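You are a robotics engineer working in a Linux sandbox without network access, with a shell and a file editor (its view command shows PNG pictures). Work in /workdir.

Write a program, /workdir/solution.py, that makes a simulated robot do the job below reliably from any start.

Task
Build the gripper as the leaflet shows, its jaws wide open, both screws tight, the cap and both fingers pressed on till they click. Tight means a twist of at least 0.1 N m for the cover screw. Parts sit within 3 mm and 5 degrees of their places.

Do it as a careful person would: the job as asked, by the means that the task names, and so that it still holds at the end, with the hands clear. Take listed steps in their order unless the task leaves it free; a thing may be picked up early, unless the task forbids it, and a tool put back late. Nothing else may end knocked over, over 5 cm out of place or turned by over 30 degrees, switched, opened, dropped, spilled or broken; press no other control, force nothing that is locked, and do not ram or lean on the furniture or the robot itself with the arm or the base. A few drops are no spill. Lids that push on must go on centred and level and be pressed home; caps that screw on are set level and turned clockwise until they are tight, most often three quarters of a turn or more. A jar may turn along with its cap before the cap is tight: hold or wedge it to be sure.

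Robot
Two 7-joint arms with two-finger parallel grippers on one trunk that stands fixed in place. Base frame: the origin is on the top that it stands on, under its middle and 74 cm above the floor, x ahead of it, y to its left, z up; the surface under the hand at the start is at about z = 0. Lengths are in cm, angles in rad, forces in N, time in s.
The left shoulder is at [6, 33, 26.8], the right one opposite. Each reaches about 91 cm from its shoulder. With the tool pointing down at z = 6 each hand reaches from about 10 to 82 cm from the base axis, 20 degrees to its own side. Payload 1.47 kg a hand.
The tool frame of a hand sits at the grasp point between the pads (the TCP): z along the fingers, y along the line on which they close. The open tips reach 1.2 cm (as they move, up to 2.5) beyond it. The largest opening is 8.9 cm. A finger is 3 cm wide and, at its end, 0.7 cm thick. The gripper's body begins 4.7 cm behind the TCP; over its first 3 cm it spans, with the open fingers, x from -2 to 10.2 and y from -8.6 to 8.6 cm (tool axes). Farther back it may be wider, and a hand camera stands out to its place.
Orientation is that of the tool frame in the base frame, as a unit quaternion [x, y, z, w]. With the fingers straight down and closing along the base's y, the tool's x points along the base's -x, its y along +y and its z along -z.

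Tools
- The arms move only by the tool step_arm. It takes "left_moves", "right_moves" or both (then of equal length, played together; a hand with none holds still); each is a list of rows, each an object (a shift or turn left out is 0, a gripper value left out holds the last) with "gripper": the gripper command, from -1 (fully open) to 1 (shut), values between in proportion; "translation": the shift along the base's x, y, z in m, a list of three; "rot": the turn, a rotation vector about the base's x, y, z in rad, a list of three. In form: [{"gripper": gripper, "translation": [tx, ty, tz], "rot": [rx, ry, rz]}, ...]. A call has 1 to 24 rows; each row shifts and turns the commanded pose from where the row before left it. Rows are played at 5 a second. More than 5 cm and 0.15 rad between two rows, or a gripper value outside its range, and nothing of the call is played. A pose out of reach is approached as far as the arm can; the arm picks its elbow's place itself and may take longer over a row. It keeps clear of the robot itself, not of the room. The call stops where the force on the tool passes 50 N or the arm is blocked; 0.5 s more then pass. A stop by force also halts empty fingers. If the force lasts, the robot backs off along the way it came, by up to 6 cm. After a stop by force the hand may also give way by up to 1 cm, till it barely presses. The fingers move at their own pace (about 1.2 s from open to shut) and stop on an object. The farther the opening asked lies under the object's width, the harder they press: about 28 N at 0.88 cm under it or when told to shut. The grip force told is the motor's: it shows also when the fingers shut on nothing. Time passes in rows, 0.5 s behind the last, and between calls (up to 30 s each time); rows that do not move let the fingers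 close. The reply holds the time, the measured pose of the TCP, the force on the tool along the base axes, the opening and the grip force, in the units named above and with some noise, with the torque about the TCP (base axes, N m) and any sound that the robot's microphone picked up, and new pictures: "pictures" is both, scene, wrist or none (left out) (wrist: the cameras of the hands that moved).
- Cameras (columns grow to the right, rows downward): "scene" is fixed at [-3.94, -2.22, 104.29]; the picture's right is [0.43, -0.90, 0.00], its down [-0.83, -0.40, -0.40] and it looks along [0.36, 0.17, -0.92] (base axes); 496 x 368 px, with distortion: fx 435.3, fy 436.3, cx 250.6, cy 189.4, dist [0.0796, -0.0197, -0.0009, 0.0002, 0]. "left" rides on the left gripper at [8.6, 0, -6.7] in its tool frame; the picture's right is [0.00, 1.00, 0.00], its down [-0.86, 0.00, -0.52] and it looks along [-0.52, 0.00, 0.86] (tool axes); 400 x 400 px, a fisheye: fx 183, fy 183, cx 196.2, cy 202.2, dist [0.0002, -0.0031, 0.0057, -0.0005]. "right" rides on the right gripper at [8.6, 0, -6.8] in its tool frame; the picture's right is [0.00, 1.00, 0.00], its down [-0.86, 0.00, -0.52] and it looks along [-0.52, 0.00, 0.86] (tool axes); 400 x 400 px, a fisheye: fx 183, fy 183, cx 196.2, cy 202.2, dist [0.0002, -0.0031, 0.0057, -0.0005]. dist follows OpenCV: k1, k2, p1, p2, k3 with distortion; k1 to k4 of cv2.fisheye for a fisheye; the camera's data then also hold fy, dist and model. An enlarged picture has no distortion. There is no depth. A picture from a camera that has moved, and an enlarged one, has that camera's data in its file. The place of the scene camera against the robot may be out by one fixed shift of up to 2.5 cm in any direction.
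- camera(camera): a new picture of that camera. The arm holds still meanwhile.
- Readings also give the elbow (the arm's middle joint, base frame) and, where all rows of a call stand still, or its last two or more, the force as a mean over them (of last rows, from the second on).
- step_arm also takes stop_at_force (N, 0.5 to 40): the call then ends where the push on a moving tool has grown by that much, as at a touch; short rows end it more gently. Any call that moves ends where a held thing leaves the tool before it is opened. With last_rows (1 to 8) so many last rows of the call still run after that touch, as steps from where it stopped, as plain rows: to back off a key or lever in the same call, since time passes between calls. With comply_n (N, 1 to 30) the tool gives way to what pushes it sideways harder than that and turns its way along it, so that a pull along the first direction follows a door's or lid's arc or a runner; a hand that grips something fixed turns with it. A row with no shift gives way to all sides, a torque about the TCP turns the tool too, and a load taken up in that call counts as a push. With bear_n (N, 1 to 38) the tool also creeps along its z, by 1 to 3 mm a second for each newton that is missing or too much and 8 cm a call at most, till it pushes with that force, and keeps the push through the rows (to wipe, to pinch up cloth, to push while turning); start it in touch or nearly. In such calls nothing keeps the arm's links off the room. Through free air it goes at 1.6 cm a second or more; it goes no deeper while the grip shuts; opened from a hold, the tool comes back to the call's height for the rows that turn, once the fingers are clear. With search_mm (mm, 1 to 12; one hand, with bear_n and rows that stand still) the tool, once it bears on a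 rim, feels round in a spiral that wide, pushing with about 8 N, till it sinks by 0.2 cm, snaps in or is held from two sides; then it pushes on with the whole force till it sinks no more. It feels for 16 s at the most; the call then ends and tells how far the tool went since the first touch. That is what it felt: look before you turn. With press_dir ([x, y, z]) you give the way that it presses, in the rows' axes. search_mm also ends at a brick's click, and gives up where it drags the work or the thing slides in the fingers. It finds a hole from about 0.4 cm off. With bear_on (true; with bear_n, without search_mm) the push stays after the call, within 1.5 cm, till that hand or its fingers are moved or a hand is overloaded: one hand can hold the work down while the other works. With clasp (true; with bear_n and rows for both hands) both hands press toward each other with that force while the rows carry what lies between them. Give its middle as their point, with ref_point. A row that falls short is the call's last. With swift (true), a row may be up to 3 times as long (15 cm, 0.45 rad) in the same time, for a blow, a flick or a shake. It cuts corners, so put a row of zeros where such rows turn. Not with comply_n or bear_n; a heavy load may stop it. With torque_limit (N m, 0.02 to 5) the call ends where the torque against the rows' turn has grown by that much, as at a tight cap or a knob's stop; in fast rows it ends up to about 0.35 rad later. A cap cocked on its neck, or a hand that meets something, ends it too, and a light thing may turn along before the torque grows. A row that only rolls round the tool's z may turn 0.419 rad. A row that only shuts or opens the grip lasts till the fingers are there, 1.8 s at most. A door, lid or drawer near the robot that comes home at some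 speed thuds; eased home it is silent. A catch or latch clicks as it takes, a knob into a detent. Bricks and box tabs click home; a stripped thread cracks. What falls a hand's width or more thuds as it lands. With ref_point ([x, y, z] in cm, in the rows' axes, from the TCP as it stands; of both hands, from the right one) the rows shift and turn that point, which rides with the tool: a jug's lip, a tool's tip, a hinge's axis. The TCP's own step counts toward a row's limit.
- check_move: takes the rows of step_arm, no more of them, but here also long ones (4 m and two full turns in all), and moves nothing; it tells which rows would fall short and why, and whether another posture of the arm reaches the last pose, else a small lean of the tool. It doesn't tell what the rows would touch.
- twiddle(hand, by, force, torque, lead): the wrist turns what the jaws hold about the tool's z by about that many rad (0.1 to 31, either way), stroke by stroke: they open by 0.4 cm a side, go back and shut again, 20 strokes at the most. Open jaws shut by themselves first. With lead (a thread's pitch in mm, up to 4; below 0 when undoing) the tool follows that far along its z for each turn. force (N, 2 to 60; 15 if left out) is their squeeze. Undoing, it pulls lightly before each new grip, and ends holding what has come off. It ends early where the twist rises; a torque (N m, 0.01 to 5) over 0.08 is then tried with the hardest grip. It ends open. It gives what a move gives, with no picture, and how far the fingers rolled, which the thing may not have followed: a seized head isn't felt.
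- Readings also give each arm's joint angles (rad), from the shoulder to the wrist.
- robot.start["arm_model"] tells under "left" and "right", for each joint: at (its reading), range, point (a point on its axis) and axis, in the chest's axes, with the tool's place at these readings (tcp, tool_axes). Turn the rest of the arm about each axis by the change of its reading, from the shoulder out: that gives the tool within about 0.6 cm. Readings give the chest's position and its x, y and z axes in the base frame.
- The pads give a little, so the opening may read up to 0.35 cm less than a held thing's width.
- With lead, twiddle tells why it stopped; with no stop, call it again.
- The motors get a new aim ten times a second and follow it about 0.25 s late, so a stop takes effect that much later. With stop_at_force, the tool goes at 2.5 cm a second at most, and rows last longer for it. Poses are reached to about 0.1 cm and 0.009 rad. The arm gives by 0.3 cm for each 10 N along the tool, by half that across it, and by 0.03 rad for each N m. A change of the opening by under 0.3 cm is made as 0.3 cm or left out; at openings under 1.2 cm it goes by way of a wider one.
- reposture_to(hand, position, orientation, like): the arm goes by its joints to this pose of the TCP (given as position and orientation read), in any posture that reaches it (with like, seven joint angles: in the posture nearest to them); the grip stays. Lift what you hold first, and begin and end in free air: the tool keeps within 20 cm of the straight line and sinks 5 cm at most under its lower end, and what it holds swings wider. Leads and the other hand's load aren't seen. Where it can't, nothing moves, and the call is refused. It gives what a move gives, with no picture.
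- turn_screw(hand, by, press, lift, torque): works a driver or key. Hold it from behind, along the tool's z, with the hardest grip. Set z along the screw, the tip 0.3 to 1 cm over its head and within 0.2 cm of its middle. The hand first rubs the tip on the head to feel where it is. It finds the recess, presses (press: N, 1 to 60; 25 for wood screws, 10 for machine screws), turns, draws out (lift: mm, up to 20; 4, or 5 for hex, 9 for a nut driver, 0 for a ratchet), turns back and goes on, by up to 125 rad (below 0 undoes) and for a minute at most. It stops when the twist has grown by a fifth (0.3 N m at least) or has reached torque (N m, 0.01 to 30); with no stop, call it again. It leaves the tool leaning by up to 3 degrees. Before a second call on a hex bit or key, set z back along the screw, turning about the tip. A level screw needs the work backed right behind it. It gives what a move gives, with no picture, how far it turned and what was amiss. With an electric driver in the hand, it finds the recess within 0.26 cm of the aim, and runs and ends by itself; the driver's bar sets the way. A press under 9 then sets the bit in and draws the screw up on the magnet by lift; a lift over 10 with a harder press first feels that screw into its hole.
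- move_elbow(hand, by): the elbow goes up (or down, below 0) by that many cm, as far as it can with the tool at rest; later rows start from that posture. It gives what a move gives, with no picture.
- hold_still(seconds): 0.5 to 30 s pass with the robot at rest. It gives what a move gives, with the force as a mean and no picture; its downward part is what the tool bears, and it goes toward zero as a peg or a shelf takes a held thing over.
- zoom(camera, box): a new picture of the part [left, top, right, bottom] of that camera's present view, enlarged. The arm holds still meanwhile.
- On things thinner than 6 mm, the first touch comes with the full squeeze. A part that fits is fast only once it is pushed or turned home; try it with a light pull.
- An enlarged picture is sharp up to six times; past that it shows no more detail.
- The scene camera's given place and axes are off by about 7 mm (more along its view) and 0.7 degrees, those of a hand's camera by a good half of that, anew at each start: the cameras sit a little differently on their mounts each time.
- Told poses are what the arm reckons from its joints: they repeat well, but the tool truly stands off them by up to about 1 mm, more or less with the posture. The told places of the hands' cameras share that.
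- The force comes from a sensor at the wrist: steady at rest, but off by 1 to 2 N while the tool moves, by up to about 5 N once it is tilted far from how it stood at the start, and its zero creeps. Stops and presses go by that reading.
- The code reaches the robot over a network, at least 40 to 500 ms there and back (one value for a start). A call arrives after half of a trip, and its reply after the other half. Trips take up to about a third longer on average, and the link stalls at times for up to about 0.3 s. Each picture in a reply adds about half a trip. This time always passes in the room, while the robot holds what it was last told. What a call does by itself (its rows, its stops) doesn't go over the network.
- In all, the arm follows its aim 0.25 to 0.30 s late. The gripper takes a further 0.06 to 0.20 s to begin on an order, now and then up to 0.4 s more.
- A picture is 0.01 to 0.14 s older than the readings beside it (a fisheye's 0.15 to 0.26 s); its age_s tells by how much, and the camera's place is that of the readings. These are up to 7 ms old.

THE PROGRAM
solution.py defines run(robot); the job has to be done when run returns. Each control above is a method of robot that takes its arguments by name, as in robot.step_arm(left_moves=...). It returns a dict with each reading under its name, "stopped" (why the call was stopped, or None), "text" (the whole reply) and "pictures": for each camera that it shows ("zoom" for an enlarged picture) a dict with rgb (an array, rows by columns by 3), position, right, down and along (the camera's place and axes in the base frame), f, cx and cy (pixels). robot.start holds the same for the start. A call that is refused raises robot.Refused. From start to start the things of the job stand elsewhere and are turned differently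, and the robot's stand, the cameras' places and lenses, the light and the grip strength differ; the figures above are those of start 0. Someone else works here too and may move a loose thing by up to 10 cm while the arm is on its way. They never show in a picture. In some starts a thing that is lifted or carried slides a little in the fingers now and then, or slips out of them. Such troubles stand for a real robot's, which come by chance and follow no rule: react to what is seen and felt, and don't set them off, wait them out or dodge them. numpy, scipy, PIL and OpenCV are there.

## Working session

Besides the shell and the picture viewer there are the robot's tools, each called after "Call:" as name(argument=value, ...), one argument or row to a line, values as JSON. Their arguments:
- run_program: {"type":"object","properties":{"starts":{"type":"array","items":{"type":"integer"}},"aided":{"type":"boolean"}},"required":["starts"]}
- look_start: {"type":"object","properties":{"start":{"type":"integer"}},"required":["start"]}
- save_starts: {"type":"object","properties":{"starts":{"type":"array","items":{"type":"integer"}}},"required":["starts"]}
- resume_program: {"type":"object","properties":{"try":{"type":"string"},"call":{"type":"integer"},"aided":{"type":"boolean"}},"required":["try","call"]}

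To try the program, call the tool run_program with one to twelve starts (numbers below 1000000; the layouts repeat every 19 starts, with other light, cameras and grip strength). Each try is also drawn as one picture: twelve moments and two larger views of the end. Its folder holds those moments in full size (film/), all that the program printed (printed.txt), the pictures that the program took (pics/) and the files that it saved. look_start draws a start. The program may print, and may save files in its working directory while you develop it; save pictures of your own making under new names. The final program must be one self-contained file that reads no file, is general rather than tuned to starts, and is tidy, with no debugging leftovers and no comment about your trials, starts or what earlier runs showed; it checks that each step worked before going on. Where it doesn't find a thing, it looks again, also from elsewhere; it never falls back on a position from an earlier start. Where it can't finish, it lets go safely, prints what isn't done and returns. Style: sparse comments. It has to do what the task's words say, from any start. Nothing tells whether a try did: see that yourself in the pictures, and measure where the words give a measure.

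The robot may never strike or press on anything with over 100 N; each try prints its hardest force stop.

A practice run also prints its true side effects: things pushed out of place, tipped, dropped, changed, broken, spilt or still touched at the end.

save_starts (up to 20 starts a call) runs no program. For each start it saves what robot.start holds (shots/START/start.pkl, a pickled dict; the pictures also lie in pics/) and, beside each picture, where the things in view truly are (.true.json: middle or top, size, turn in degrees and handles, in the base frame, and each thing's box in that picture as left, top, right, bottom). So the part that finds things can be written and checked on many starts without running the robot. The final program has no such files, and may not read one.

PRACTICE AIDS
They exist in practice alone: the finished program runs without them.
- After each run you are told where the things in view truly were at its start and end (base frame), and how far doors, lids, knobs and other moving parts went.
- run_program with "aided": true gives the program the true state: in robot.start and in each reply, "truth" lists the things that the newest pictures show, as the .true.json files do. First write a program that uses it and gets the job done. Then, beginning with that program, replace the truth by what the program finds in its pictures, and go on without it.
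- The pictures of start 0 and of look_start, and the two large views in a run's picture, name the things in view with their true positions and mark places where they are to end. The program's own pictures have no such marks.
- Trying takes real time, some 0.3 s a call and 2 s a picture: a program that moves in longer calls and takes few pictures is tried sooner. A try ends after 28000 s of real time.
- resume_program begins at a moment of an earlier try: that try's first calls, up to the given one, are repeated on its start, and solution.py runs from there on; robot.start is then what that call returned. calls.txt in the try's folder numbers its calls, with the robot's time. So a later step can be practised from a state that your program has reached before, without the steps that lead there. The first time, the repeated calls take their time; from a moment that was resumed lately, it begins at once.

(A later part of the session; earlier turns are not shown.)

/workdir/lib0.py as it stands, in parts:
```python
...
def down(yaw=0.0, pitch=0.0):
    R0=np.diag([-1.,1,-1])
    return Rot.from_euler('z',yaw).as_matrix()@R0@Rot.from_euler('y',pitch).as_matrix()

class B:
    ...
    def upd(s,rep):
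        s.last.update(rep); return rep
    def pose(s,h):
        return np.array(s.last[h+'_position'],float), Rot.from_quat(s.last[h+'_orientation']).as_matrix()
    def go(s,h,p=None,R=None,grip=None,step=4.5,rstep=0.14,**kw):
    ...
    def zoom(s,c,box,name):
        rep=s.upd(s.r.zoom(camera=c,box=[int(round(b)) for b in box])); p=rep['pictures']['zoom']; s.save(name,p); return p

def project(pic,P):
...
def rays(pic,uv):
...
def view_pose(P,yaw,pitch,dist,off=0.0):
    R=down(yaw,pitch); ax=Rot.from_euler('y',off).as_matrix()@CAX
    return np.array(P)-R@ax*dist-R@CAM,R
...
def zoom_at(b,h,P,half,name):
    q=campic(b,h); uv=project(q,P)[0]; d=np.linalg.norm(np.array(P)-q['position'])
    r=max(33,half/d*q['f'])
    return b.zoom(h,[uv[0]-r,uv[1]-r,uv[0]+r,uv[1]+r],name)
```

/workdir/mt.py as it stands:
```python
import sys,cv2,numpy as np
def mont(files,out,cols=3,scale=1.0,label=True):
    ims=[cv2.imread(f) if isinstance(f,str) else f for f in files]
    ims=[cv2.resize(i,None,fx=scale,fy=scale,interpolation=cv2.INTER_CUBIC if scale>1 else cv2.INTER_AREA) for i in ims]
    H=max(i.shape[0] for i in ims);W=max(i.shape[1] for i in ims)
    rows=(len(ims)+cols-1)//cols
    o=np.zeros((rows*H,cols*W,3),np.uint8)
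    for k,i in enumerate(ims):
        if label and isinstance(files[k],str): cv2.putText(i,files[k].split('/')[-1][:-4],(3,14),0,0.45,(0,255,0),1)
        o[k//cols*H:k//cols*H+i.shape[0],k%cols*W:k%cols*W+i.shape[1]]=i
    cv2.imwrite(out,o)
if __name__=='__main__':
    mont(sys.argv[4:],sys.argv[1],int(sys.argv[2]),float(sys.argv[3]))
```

Call:
run_program(
  starts=[0],
  aided=true,
)

```text
start 0: the program ran to its end; ended at 130 s after 88 calls; force stops 0; side effects: none; picture: runs/006_start0/film.png
truly, at the start (base frame, cm): gripper body middle [32.1, 8.5, 4.4], turned -102.0 degrees; toothed slide middle [29.8, 42.0, 2.6], turned -90.0 degrees; red finger pad middle [44.1, 18.5, 1.6], turned -158.0 degrees; toothed slide middle [21.5, 38.0, 2.2], turned -11.0 degrees; red finger pad middle [63.6, 38.5, 1.6], turned 138.0 degrees; brass pinion middle [14.6, -6.0, 1.3], turned -56.0 degrees; blue slotted cover middle [35.3, -13.5, 1.3], turned -90.0 degrees; flanged bush middle [34.9, -33.5, 0.8], turned 73.0 degrees; gripper finger middle [30.0, 22.2, 1.1], turned -112.0 degrees; gripper finger middle [41.9, 31.9, 1.9], turned -12.0 degrees; yellow shaft cap middle [22.3, 2.4, 0.7], turned 144.0 degrees; cover screw middle [41.4, 5.0, 0.4], turned 129.0 degrees; cover screw middle [22.6, 6.4, 0.4], turned -37.0 degrees; gripper leaflet middle [62.3, 7.4, 13.3], turned -90.0 degrees; cross screwdriver middle [44.3, -16.5, 2.4], turned -90.0 degrees; jaw board middle [36.8, 36.5, 0.5], turned -90.0 degrees
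truly, at the end (base frame, cm): gripper body middle [32.1, 8.5, 4.4], turned -102.0 degrees; toothed slide middle [29.8, 42.0, 2.6], turned -90.0 degrees; red finger pad middle [44.1, 18.5, 1.6], turned -158.0 degrees; toothed slide middle [21.5, 38.0, 2.2], turned -11.0 degrees; red finger pad middle [63.6, 38.5, 1.6], turned 138.0 degrees; brass pinion middle [14.6, -6.0, 1.3], turned -56.0 degrees; blue slotted cover middle [35.3, -13.5, 1.3], turned -90.0 degrees; flanged bush middle [34.9, -33.5, 0.8], turned 73.0 degrees; gripper finger middle [30.0, 22.2, 1.1], turned -112.0 degrees; gripper finger middle [41.9, 31.9, 1.9], turned -12.0 degrees; yellow shaft cap middle [22.3, 2.4, 0.7], turned 144.0 degrees; cover screw middle [41.4, 5.0, 0.4], turned 129.0 degrees; cover screw middle [22.6, 6.4, 0.4], turned -37.0 degrees; jaw board middle [36.8, 36.5, 0.5], turned -90.0 degrees; gripper leaflet middle [62.3, 7.4, 13.3], turned -90.0 degrees; cover board middle [36.8, -16.5, 0.9], turned -90.0 degrees
body [34.8  8.5 18. ] [34.81  8.55 18.04]
body [27.5  8.5 17.4] [27.57  8.41 17.31]
body [30.4  4.2 17.4] [30.39  4.2  17.38]
body [24.5  8.5 15.5] [24.51  8.58 15.47]
bodyL [35.8 13.5 14. ] [35.8  13.46 13.96]
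bodyL [30.9 13.5 14.2] [30.97 13.49 14.15]
bodyC [34.8  8.5 14. ] [34.77  8.52 14.04]
bodyC [29.9  8.5 14.2] [30.    8.43 14.05]
cover [ 38.  -13.5  10.8] [ 37.95 -13.54  10.77]
cover [ 31.9 -13.5  10.6] [ 31.96 -13.43  10.53]
cover [ 34.1 -16.7  10.6] [ 34.03 -16.68  10.52]
driver [ 47.  -16.5  13.9] [ 46.93 -16.47  13.92]
driver [ 39.7 -16.5  13.3] [ 39.65 -16.51  13.32]
tip [ 47.  -25.5   8.9] [ 47.05 -25.48   8.9 ]
tip [ 42.7 -25.5   9.3] [ 42.71 -25.55   9.23]
holder [ 33.  -25.5   7.9] [ 33.08 -25.5    7.88]
holder [ 28.7 -25.5   8.3] [ 28.72 -25.47   8.25]
bush [ 37.7 -33.5   6.3] [ 37.64 -33.61   6.21]
bush [ 33.9 -33.5   6.9] [ 33.9  -33.41   6.92]
bush [ 34.5 -34.4   6.9] [ 34.35 -34.05   6.86]
screw [44.1  5.   7.9] [44.13  4.95  7.9 ]
screw [40.6  3.   8.1] [40.64  3.11  7.99]
screw [42.3  3.   8.1] [41.42  2.89  7.93]
cap [22.5  5.1  8.2] [22.53  5.27  8.18]
cap [22.1  0.2  8.4] [22.09  0.22  8.39]
pinion [14.  -3.3  8.8] [14.04 -3.37  8.72]
pinion [15.1 -8.1  9. ] [15.04 -8.08  8.94]
slide [32.5 42.   9.1] [32.52 42.02  9.09]
slide [28.2 42.   9.5] [28.23 42.05  9.46]
slide [29.4 43.5  9.5] [29.38 43.53  9.46]
slide [30.9 43.2  9.5] [30.89 43.17  9.41]
finger [44.7 31.9  7.4] [44.65 31.98  7.39]
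finger [40.9 31.9  8. ] [40.88 31.94  7.98]
finger [41.6 32.9  8. ] [41.72 32.74  7.9 ]
finger [38.7 32.6  7.1] [38.61 32.6   7.15]
fingerb [30.7 19.5  6.6] [30.77 19.52  6.46]
fingerb [29.7 23.2  7.2] [29.66 23.18  7.07]
fingerb [27.5 23.3  6.6] [28.49 23.2   6.88]
pad [45.6 16.2  7.1] [45.69 16.24  7.17]
pad [43.6 19.3  7.7] [43.44 19.25  7.6 ]
pad [43.1 18.5  7.7] [43.15 18.62  7.71]
```

```bash
cd /workdir; d=runs/006_start0; python3 mt.py v/a.png 4 1.1 $d/body*.png $d/cover?.png $d/holder1.png; python3 mt.py v/b.png 4 1.1 $d/driver?.png $d/tip?.png $d/bush?.png $d/screw?.png $d/cap?.png;  python3 mt.py v/c.png 4 1.1 $d/pinion?.png $d/slide?.png $d/finger*.png $d/pad?.png
```

```text
(no output)
```

View /workdir/v/a.png

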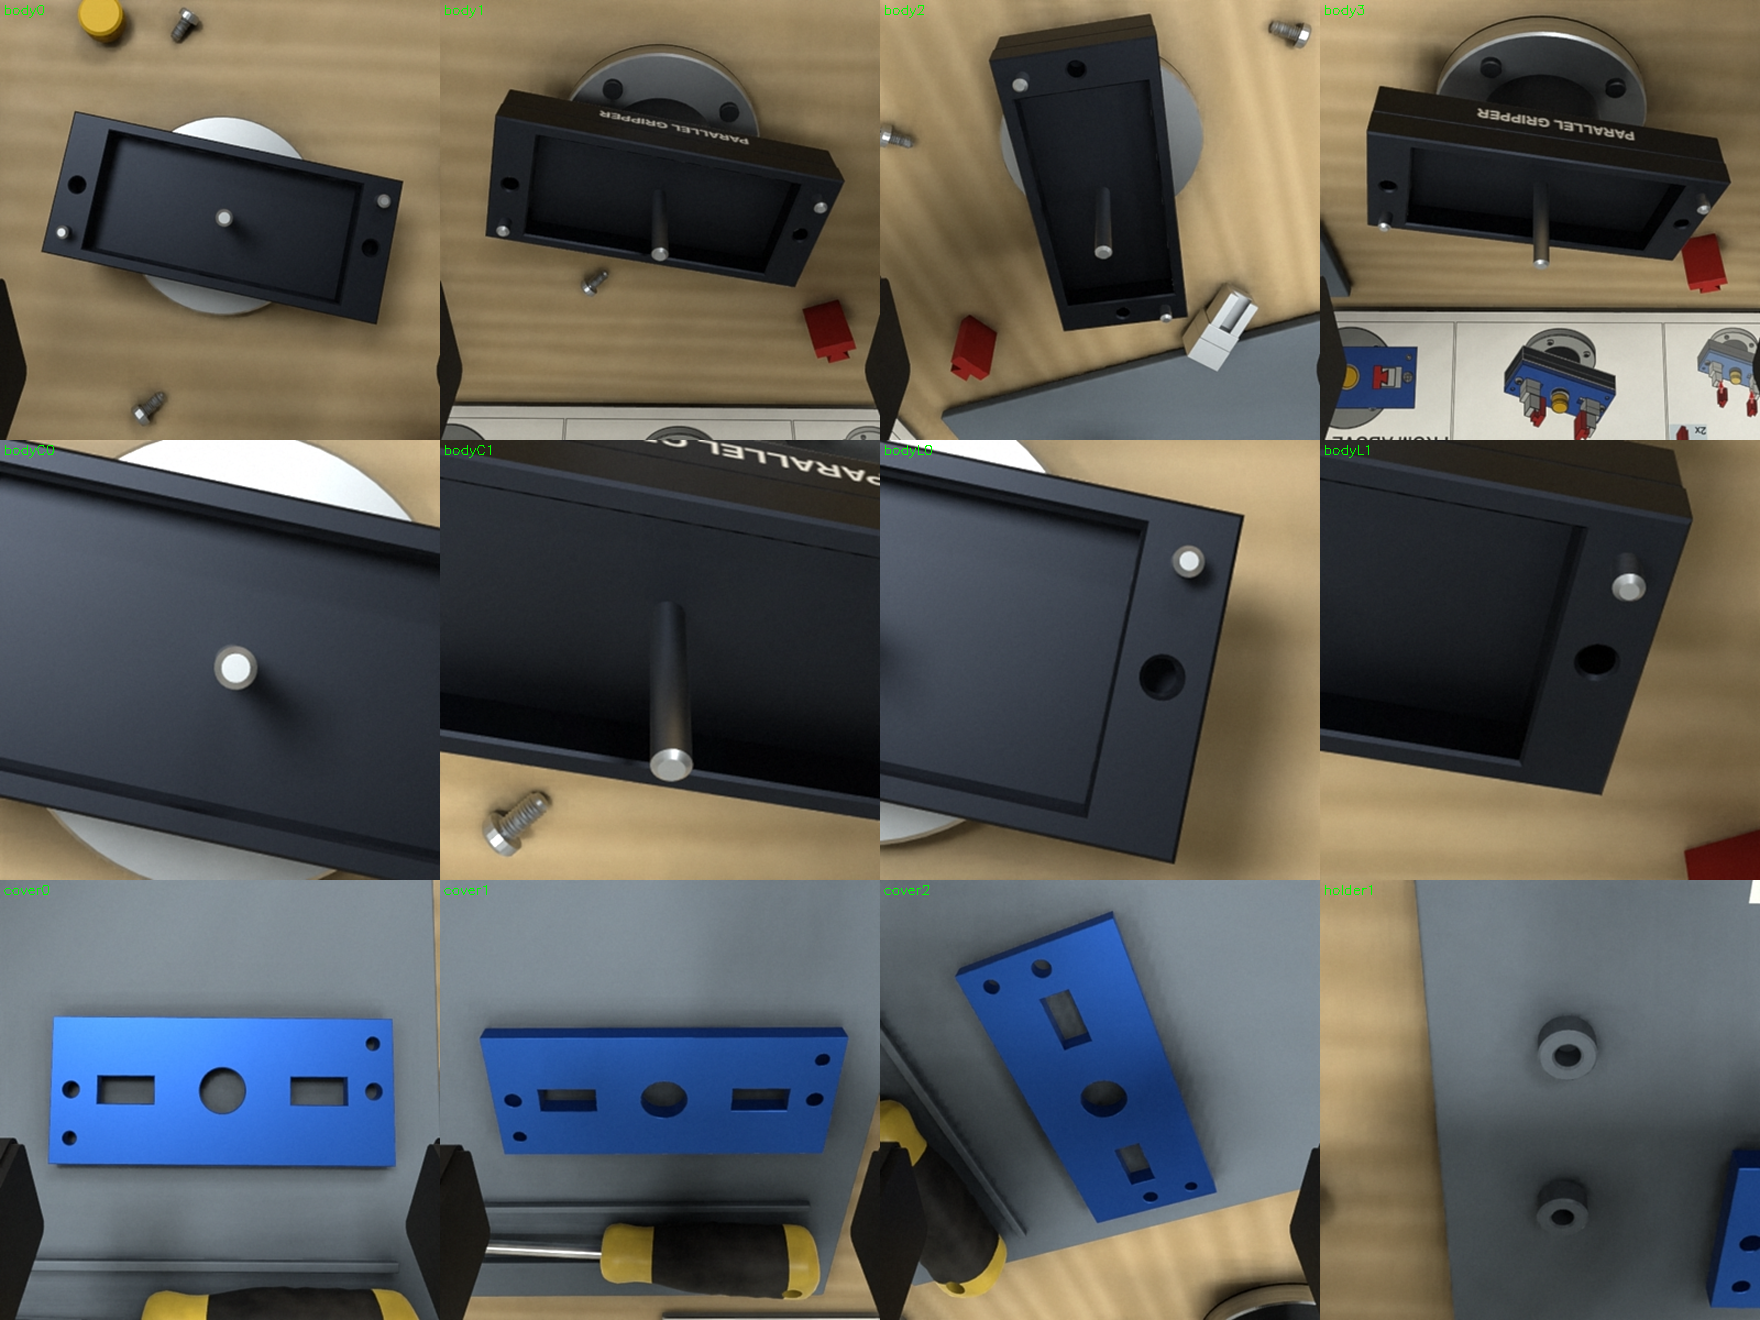

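View /workdir/v/b.png

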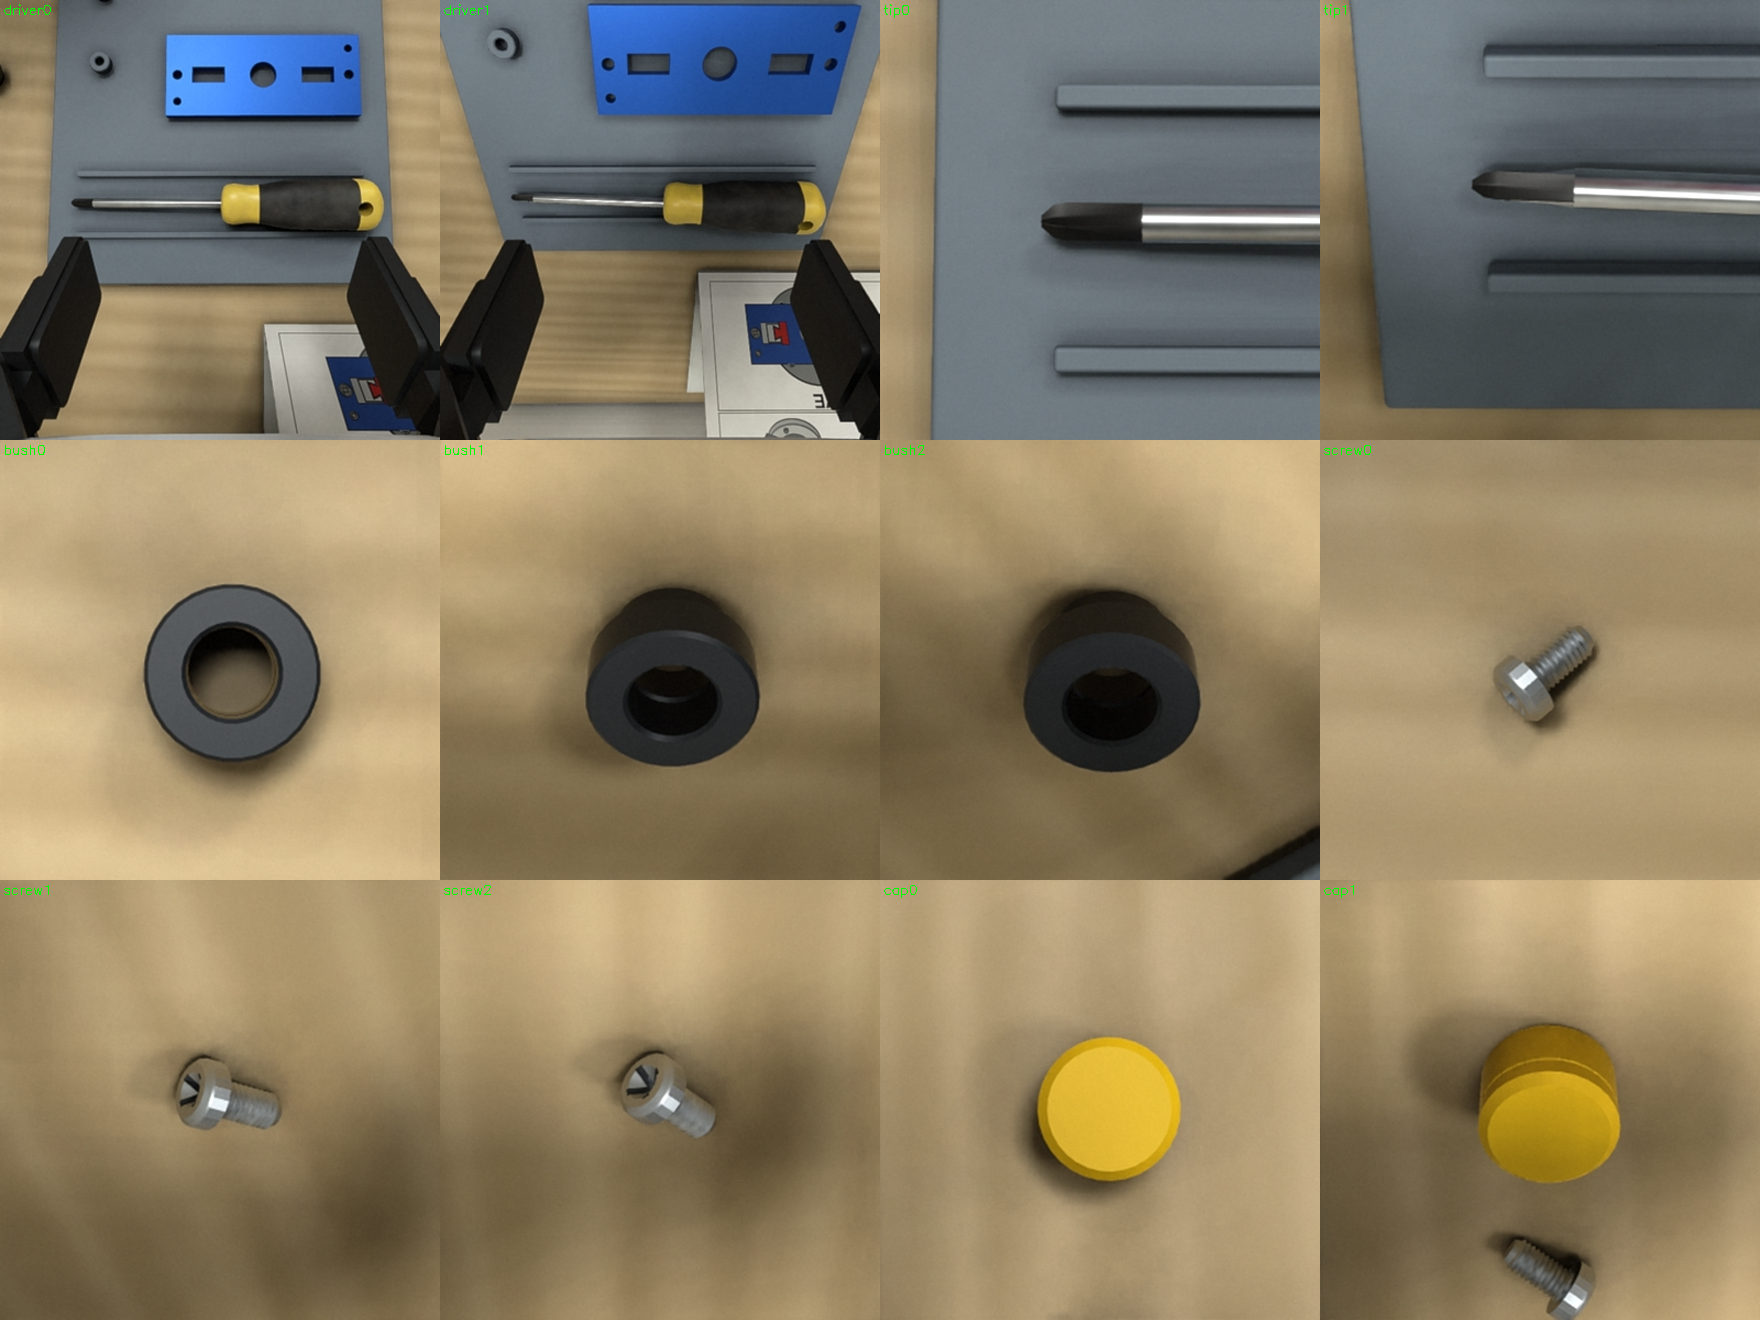

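View /workdir/v/c.png

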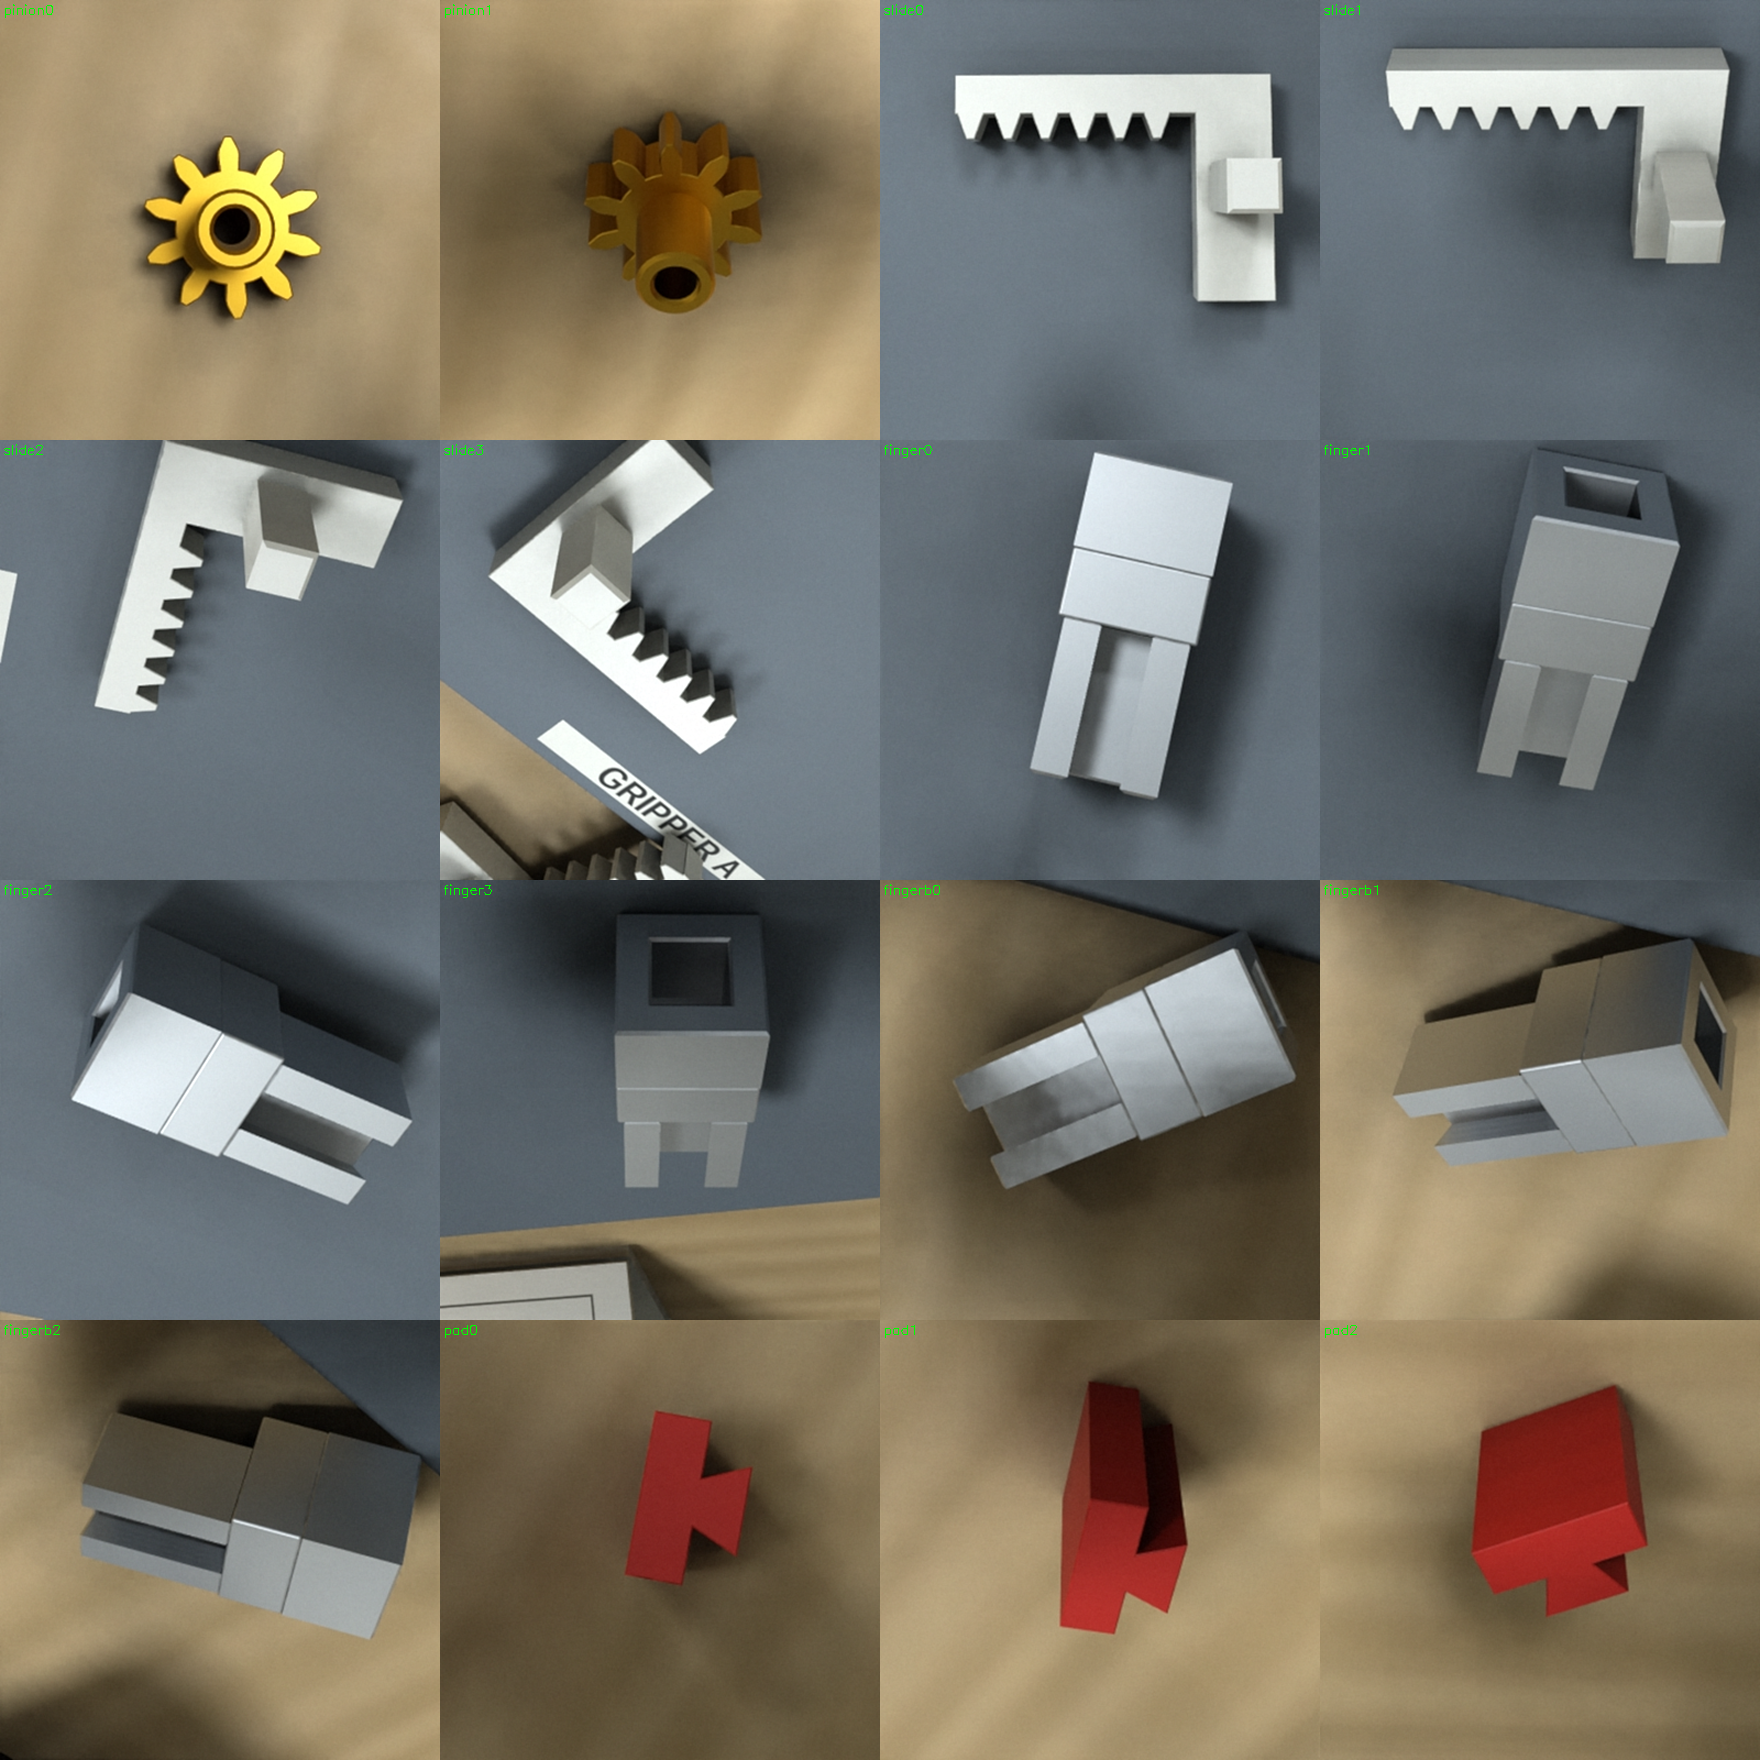

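```bash
cd /workdir; ls -l --time-style=full-iso runs/006_start0/solution.py runs/006_start0/body0.png runs/006_start0/pad2.png runs/006_start0/film.png; cat lib0.py > solution.py; cat >> solution.py <<'E'
def run(robot):
    import time,os,platform
    t0=time.time(); print(os.cpu_count(),platform.node(),os.getcwd())
    b=B(robot); h='right'
    def st(tag):
        p,R=b.pose(h); print(tag,p,np.round(Rot.from_matrix(R@down().T).as_rotvec(),4),b.last[h+'_wrist_force'],b.last[h+'_finger_gap'],b.last['time'])
    P=np.array([30,-2.5,12.])
    b.go(h,[25,-10,15],down()); st('a')
    for i in range(2):
        b.upd(robot.step_arm(right_moves=[{}]*2)); st('still')
    for d in [(0.02,0,0)]*4+[(-0.02,0,0)]*4+[(0,0.05,0)]*2+[(0,-0.05,0)]*2+[(0,0,-0.05)]*2:
        b.upd(robot.step_arm(right_moves=[{'translation':list(np.array(d)/100)}])); st(d)
    for i in range(4):
        b.go(h,[22,-12,8],down()); st('goto')
    for g in (-1,-0.5,0,0.25,0.5,0.75,0.9,1):
        b.go(h,[18,-14,4],down()); b.upd(robot.step_arm(right_moves=[{'gripper':g}]))
        b.zoom(h,[96,130,296,330],'g%d'%int(g*100+100))
        r=b.upd(robot.step_arm(right_moves=[{'translation':[0,0,-0.003]}]*14,stop_at_force=3)); st(('touch',g,r['stopped']))
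    print(r['text'])
    b.go(h,[30,-2,25],down(0,0),grip=0.5)
    b.go('left',[30,30,30],down(-1.57,0))
    p,R=view_pose([30,-2,28],1.57,-1.0,25,-0.3)
    print(p,R)
    r=b.go('left',*view_pose([30,-2,28],-1.57,-1.0,28,-0.3)); print(r['text'])
    zoom_at(b,'left',[30,-2,30],12,'hand0')
    zoom_at(b,'left',[30,-2,25],4,'hand1')
    b.go(h,[30,-2,25],down(-1.57,0))
    zoom_at(b,'left',[30,-2,30],12,'hand2')
    zoom_at(b,'left',[30,-2,25],4,'hand3')
    print(time.time()-t0,time.process_time())
E
```

```text
-rw-r--r-- 1 agent agent  184632 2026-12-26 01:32:05.586572760 +0000 runs/006_start0/body0.png
-rw-r--r-- 1 agent agent 1353937 1970-01-01 00:00:00.000000000 +0000 runs/006_start0/film.png
-rw-r--r-- 1 agent agent  173431 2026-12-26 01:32:45.665280368 +0000 runs/006_start0/pad2.png
-rw-r--r-- 1 agent agent    5228 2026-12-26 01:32:04.257319125 +0000 runs/006_start0/solution.py
```

Call:
run_program(
  starts=[0],
)

```text
start 0: the program ran to its end; ended at 79 s after 61 calls; force stops 2, the hardest at 50 N; side effects: none; picture: runs/007_start0/film.png
truly, at the start (base frame, cm): gripper body middle [32.1, 8.5, 4.4], turned -102.0 degrees; toothed slide middle [29.8, 42.0, 2.6], turned -90.0 degrees; red finger pad middle [44.1, 18.5, 1.6], turned -158.0 degrees; toothed slide middle [21.5, 38.0, 2.2], turned -11.0 degrees; red finger pad middle [63.6, 38.5, 1.6], turned 138.0 degrees; brass pinion middle [14.6, -6.0, 1.3], turned -56.0 degrees; blue slotted cover middle [35.3, -13.5, 1.3], turned -90.0 degrees; flanged bush middle [34.9, -33.5, 0.8], turned 73.0 degrees; gripper finger middle [30.0, 22.2, 1.1], turned -112.0 degrees; gripper finger middle [41.9, 31.9, 1.9], turned -12.0 degrees; yellow shaft cap middle [22.3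, 2.4, 0.7], turned 144.0 degrees; cover screw middle [41.4, 5.0, 0.4], turned 129.0 degrees; cover screw middle [22.6, 6.4, 0.4], turned -37.0 degrees; gripper leaflet middle [62.3, 7.4, 13.3], turned -90.0 degrees; cross screwdriver middle [44.3, -16.5, 2.4], turned -90.0 degrees; jaw board middle [36.8, 36.5, 0.5], turned -90.0 degrees
truly, at the end (base frame, cm): gripper body middle [32.1, 8.5, 4.4], turned -102.0 degrees; toothed slide middle [29.8, 42.0, 2.6], turned -90.0 degrees; red finger pad middle [44.1, 18.5, 1.6], turned -158.0 degrees; toothed slide middle [21.5, 38.0, 2.2], turned -11.0 degrees; red finger pad middle [63.6, 38.5, 1.6], turned 138.0 degrees; brass pinion middle [14.6, -6.0, 1.3], turned -56.0 degrees; blue slotted cover middle [35.3, -13.5, 1.3], turned -90.0 degrees; gripper finger middle [30.0, 22.2, 1.1], turned -112.0 degrees; gripper finger middle [41.9, 31.9, 1.9], turned -12.0 degrees; yellow shaft cap middle [22.3, 2.4, 0.7], turned 144.0 degrees; cover screw middle [41.4, 5.0, 0.4], turned 129.0 degrees; cover screw middle [22.6, 6.4, 0.4], turned -37.0 degrees; cover board middle [36.8, -16.5, 0.9], turned -90.0 degrees; cross screwdriver middle [44.3, -16.5, 2.4], turned -90.0 degrees; jaw board middle [36.8, 36.5, 0.5], turned -90.0 degrees; gripper leaflet middle [62.3, 7.4, 13.3], turned -90.0 degrees
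] 1.07 56.2
('touch', 0.9, 'stopped in row 7 (right hand): the force on the tool passed its limit at 50 N (the readings are from after the stop); the commanded pose is now the measured one') [ 18.   -14.01   2.48] [0. 0. 0.] [0.2, 0.1, 0.1] 0.41 61.2
('touch', 1, 'stopped in row 7 (right hand): the force on the tool passed its limit at 50 N (the readings are from after the stop); the commanded pose is now the measured one') [ 18.   -14.     2.48] [-0.002  0.     0.   ] [0.4, 0.3, 0.0] 0.41 66.4
time: 66.4
left_position: [44.67, 40.77, 31.54]
left_orientation: [0.0, 1.0, -0.001, 0.0]
left_wrist_force: [0.0, -0.1, 0.0]
left_torque: [0.02, 0.0, 0.0]
left_finger_gap: 8.87
left_finger_force: 0.1
left_joint angles: [-1.138, -0.429, 0.768, 2.075, 0.3, 1.393, 2.67]
left_elbow: [5.62, 23.5, 55.01]
right_position: [18.0, -14.0, 2.48]
right_orientation: [0.0, 1.0, -0.001, 0.0]
right_wrist_force: [0.4, 0.3, 0.0]
right_torque: [-0.04, 0.04, -0.01]
right_finger_gap: 0.41
right_finger_force: 1.1
right_joint angles: [0.846, -0.347, 0.243, 3.103, 0.218, 0.386, -2.269]
right_elbow: [1.6, -36.1, 56.09]
right joints allow a turn about the tool's z of: [1.745, -1.745]
chest position: [-0.01, 0.0, 26.79]
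chest axes: [[1.0, 0.0, 0.0], [0.0, 1.0, 0.0], [0.0, 0.0, 1.0]]
stops so far: 2, the hardest at 50 N
stopped in row 7 (right hand): the force on the tool passed its limit at 50 N (the readings are from after the stop); the commanded pose is now the measured one
[ 29.98904968 -15.75103419  24.86009529] [[-4.30257158e-04 -9.99999683e-01  6.70085822e-04]
 [-5.40302135e-01  7.96326711e-04  8.41470718e-01]
 [-8.41470985e-01  0.00000000e+00 -5.40302306e-01]]
time: 74.2
left_position: [29.99, 14.63, 24.05]
left_orientation: [0.624, 0.619, -0.337, 0.337]
left_wrist_force: [0.1, 0.4, 0.0]
left_torque: [-0.07, 0.02, -0.02]
left_finger_gap: 8.87
left_finger_force: 0.0
left_joint angles: [-0.218, -0.745, 0.162, 2.854, 1.121, 1.41, 1.025]
left_elbow: [-9.49, 28.7, 51.9]
right_position: [29.98, -2.05, 24.97]
right_orientation: [0.0, 1.0, -0.001, 0.0]
right_wrist_force: [0.2, -0.1, 0.0]
right_torque: [0.01, 0.03, 0.0]
right_finger_gap: 2.2
right_finger_force: 0.0
right_joint angles: [0.726, -0.278, 0.169, 2.262, 0.049, 1.155, -2.272]
right_elbow: [3.1, -34.4, 56.39]
left joints allow a turn about the tool's z of: [5.585, -2.094]
chest position: [-0.01, 0.0, 26.79]
chest axes: [[1.0, 0.0, 0.0], [0.0, 1.0, 0.0], [0.0, 0.0, 1.0]]
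stops so far: 2, the hardest at 50 N
24.65822672843933 0.48884614
```

```bash
cd /workdir; d=runs/007_start0; head -34 $d/printed.txt | cut -c1-260;  python3 mt.py v/a.png 4 1 $d/g0.png $d/g50.png $d/g100.png $d/g125.png $d/g150.png $d/g175.png $d/g190.png $d/g200.png $d/hand?.png
```

```text
2 vm /workdir/runs/007_start0
a [ 25.09 -10.01  15.06] [0. 0. 0.] [0.0, 0.0, -0.2] 8.87 2.8
still [ 24.95 -10.09  14.91] [0. 0. 0.] [-0.3, 0.0, 0.2] 8.87 4.8
still [ 24.96 -10.08  14.94] [0. 0. 0.] [-0.1, 0.1, 0.1] 8.87 6.0
(0.02, 0, 0) [ 24.96 -10.08  14.94] [0. 0. 0.] [0.0, 0.1, 0.2] 8.87 7.0
(0.02, 0, 0) [ 25.06 -10.01  14.96] [0. 0. 0.] [0.0, 0.1, 0.1] 8.87 8.1
(0.02, 0, 0) [ 25.05 -10.02  14.95] [0. 0. 0.] [0.0, -0.1, 0.0] 8.87 9.1
(0.02, 0, 0) [ 25.05 -10.02  14.95] [0. 0. 0.] [-0.2, 0.0, 0.1] 8.87 10.2
(-0.02, 0, 0) [ 25.05 -10.02  14.95] [0. 0. 0.] [-0.1, 0.0, 0.0] 8.87 11.2
(-0.02, 0, 0) [ 25.05 -10.02  14.95] [0. 0. 0.] [-0.3, -0.1, 0.1] 8.87 12.2
(-0.02, 0, 0) [ 25.05 -10.02  14.95] [0. 0. 0.] [-0.1, 0.0, -0.1] 8.87 13.2
(-0.02, 0, 0) [ 25.05 -10.02  14.95] [0. 0. 0.] [-0.1, 0.0, 0.0] 8.87 14.3
(0, 0.05, 0) [25.   -9.93 14.96] [0. 0. 0.] [0.1, 0.1, 0.1] 8.87 15.3
(0, 0.05, 0) [25.01 -9.94 14.96] [0. 0. 0.] [0.0, 0.1, 0.0] 8.87 16.3
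(0, -0.05, 0) [25.01 -9.94 14.96] [0. 0. 0.] [-0.1, 0.0, 0.0] 8.87 17.4
(0, -0.05, 0) [ 24.95 -10.1   14.94] [0. 0. 0.] [0.0, 0.0, 0.1] 8.87 18.4
(0, 0, -0.05) [ 24.95 -10.09  14.95] [0. 0. 0.] [0.0, 0.2, -0.1] 8.87 19.4
(0, 0, -0.05) [ 24.95 -10.09  14.95] [0. 0. 0.] [0.0, 0.2, -0.1] 8.87 20.4
goto [ 22.05 -11.91   8.02] [-0.002  0.     0.   ] [0.1, 0.2, 0.2] 8.87 21.6
goto [ 21.93 -12.03   7.88] [0. 0. 0.] [0.0, 0.0, 0.1] 8.87 22.6
goto [ 22.05 -11.99   8.  ] [0. 0. 0.] [0.0, -0.1, 0.0] 8.87 23.6
goto [ 22.04 -11.98   8.  ] [0. 0. 0.] [0.0, -0.1, 0.1] 8.87 24.6
('touch', -1, "stopped in row 11 (right hand): the force on the tool changed by as much as was asked; the commanded pose now lies on the row's line, as far along as the tool got") [ 18.   -13.99   1.24] [0. 0. 0.] [0.2, 0.2, 0.8] 8.87 30.3
('touch', -0.5, "stopped in row 9 (right hand): the force on the tool changed by as much as was asked; the commanded pose now lies on the row's line, as far along as the tool got") [ 17.92 -14.02   1.93] [0. 0. 0.] [-0.3, 0.0, 1.2] 6.73 35.8
('touch', 0, "stopped in row 7 (right hand): the force on the tool changed by as much as was asked; the commanded pose now lies on the row's line, as far along as the tool got") [ 18.04 -13.95   2.38] [0. 0. 0.] [0.1, 0.0, 1.0] 4.41 40.9
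('touch', 0.25, "stopped in row 7 (right hand): the force on the tool changed by as much as was asked; the commanded pose now lies on the row's line, as far along as the tool got") [ 18.01 -14.08   2.47] [0. 0. 0.] [-0.3, -0.2, 0.5] 3.28 45.9
('touch', 0.5, "stopped in row 7 (right hand): the force on the tool changed by as much as was asked; the commanded pose now lies on the row's line, as far along as the tool got") [ 17.99 -13.95   2.53] [0. 0. 0.] [0.2, 0.0, 0.7] 2.2 51.1
('touch', 0.75, "stopped in row 7 (right hand): the force on the tool changed by as much as was asked; the commanded pose now lies on the row's line, as far along as the tool got") [ 18.02 -14.03   2.51] [0. 0. 0.] [-0.4, 0.0, 1.0] 1.07 56.2
('touch', 0.9, 'stopped in row 7 (right hand): the force on the tool passed its limit at 50 N (the readings are from after the stop); the commanded pose is now the measured one') [ 18.   -14.01   2.48] [0. 0. 0.] [0.2, 0.1, 0.1] 0.41 61.2
('touch', 1, 'stopped in row 7 (right hand): the force on the tool passed its limit at 50 N (the readings are from after the stop); the commanded pose is now the measured one') [ 18.   -14.     2.48] [-0.002  0.     0.   ] [0.4, 0.3, 0.0] 0.41 66.4
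time: 66.4
left_position: [44.67, 40.77, 31.54]
left_orientation: [0.0, 1.0, -0.001, 0.0]
left_wrist_force: [0.0, -0.1, 0.0]
```

View /workdir/v/a.png

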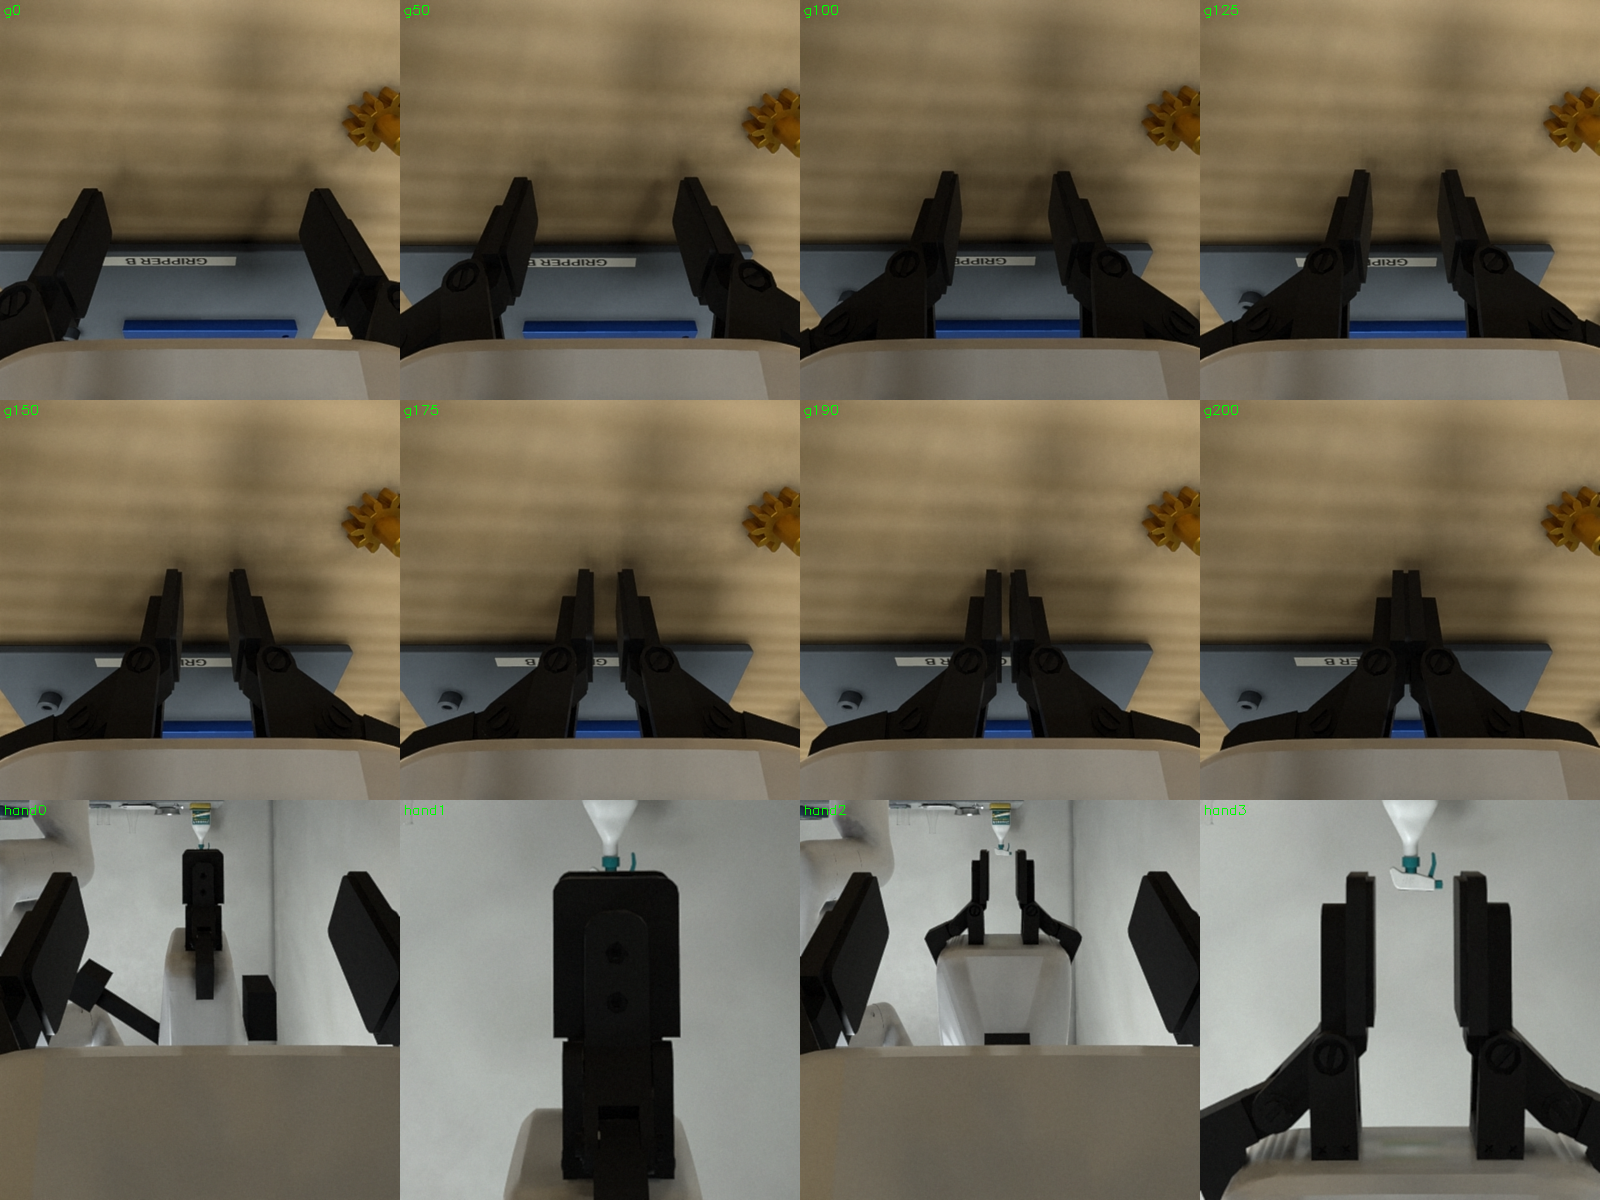

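```bash
cd /workdir; cat > rect.py <<'E'
from lib0 import *
def rect(pic,C,yaw,z,hx,hy,s=100,gam=1.0,grid=0.5):
    xs=np.arange(-hx,hx,1/s); ys=np.arange(hy,-hy,-1/s); X,Y=np.meshgrid(xs,ys)
    c,sn=np.cos(yaw),np.sin(yaw)
    P=np.c_[C[0]+c*X.ravel()-sn*Y.ravel(),C[1]+sn*X.ravel()+c*Y.ravel(),np.full(X.size,z)]
    uv=project(pic,P).reshape(*X.shape,2).astype(np.float32)
    im=cv2.remap(pic['rgb'][...,::-1],uv[...,0],uv[...,1],cv2.INTER_CUBIC)
    im=(255*(im/255.)**gam).astype(np.uint8)
    for x in np.arange(-np.floor(hx),hx,grid):
        u=int(round((x+hx)*s)); cv2.line(im,(u,0),(u,8),(0,255,0),1); cv2.putText(im,'%g'%x,(u-8,20),0,0.35,(0,255,0),1)
    for y in np.arange(-np.floor(hy),hy,grid):
        v=int(round((hy-y)*s)); cv2.line(im,(0,v),(8,v),(0,255,0),1); cv2.putText(im,'%g'%y,(10,v+4),0,0.35,(0,255,0),1)
    return im
def L(n,d='runs/006_start0'): return pickle.load(open(f'{d}/{n}.pkl','rb'))
def tri(obs):
    A=np.zeros((3,3));b=np.zeros(3)
    for p,uv in obs:
        d=rays(p,uv)[0]; M=np.eye(3)-np.outer(d,d); A+=M; b+=M@p['position']
    return np.linalg.solve(A,b)
E
python3 - <<'E'
from rect import *
s=1/1.1
def t(*o): return np.round(tri([(L(n),((u%440)*s,(v%440)*s)) for n,u,v in o]),2)
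print('shaft top',t(('bodyC0',236,667),('bodyC1',671,765)), t(('body0',224,217),('body1',660,254),('body2',1103,251)))
print('dowel top',t(('bodyL0',1189,561),('bodyL1',1629,590)))
print('hole',t(('bodyL0',1162,677),('bodyL1',1597,661)))
print('corner',t(('bodyL0',1175,862),('bodyL1',1602,794)),t(('bodyL0',1243,515),('bodyL1',1691,519)))
print('shaft foot',t(('bodyC0',236,667),('bodyC1',668,612)))
print('slide post',t(('slide0',1254,185),('slide1',1693,241)))
print('slide corner',t(('slide0',956,75),('slide1',1387,71)))
print('cover corner',t(('cover0',49,1164),('cover1',505,1153)))
from mt import mont
ims=[rect(L('body0'),[32.1,8.5],np.radians(-102),6.5,7.5,3.5,100,0.5),rect(L('cover0'),[35.3,-13.5],-np.pi/2,1.7,7.5,3.5,100)]
mont(ims,'v/a.png',1)
E
```

```text
shaft top [32.29  8.67  8.61] [32.19  8.65  8.64]
dowel top [31.84 14.85  6.61]
hole [33.62 14.46  5.96]
corner [36.47 14.63  5.93] [31.06 15.78  5.89]
shaft foot [32.39  8.7   4.78]
slide post [29.3  44.7   4.07]
slide corner [27.08 39.21  2.  ]
cover corner [ 38.32 -19.9    1.56]
```

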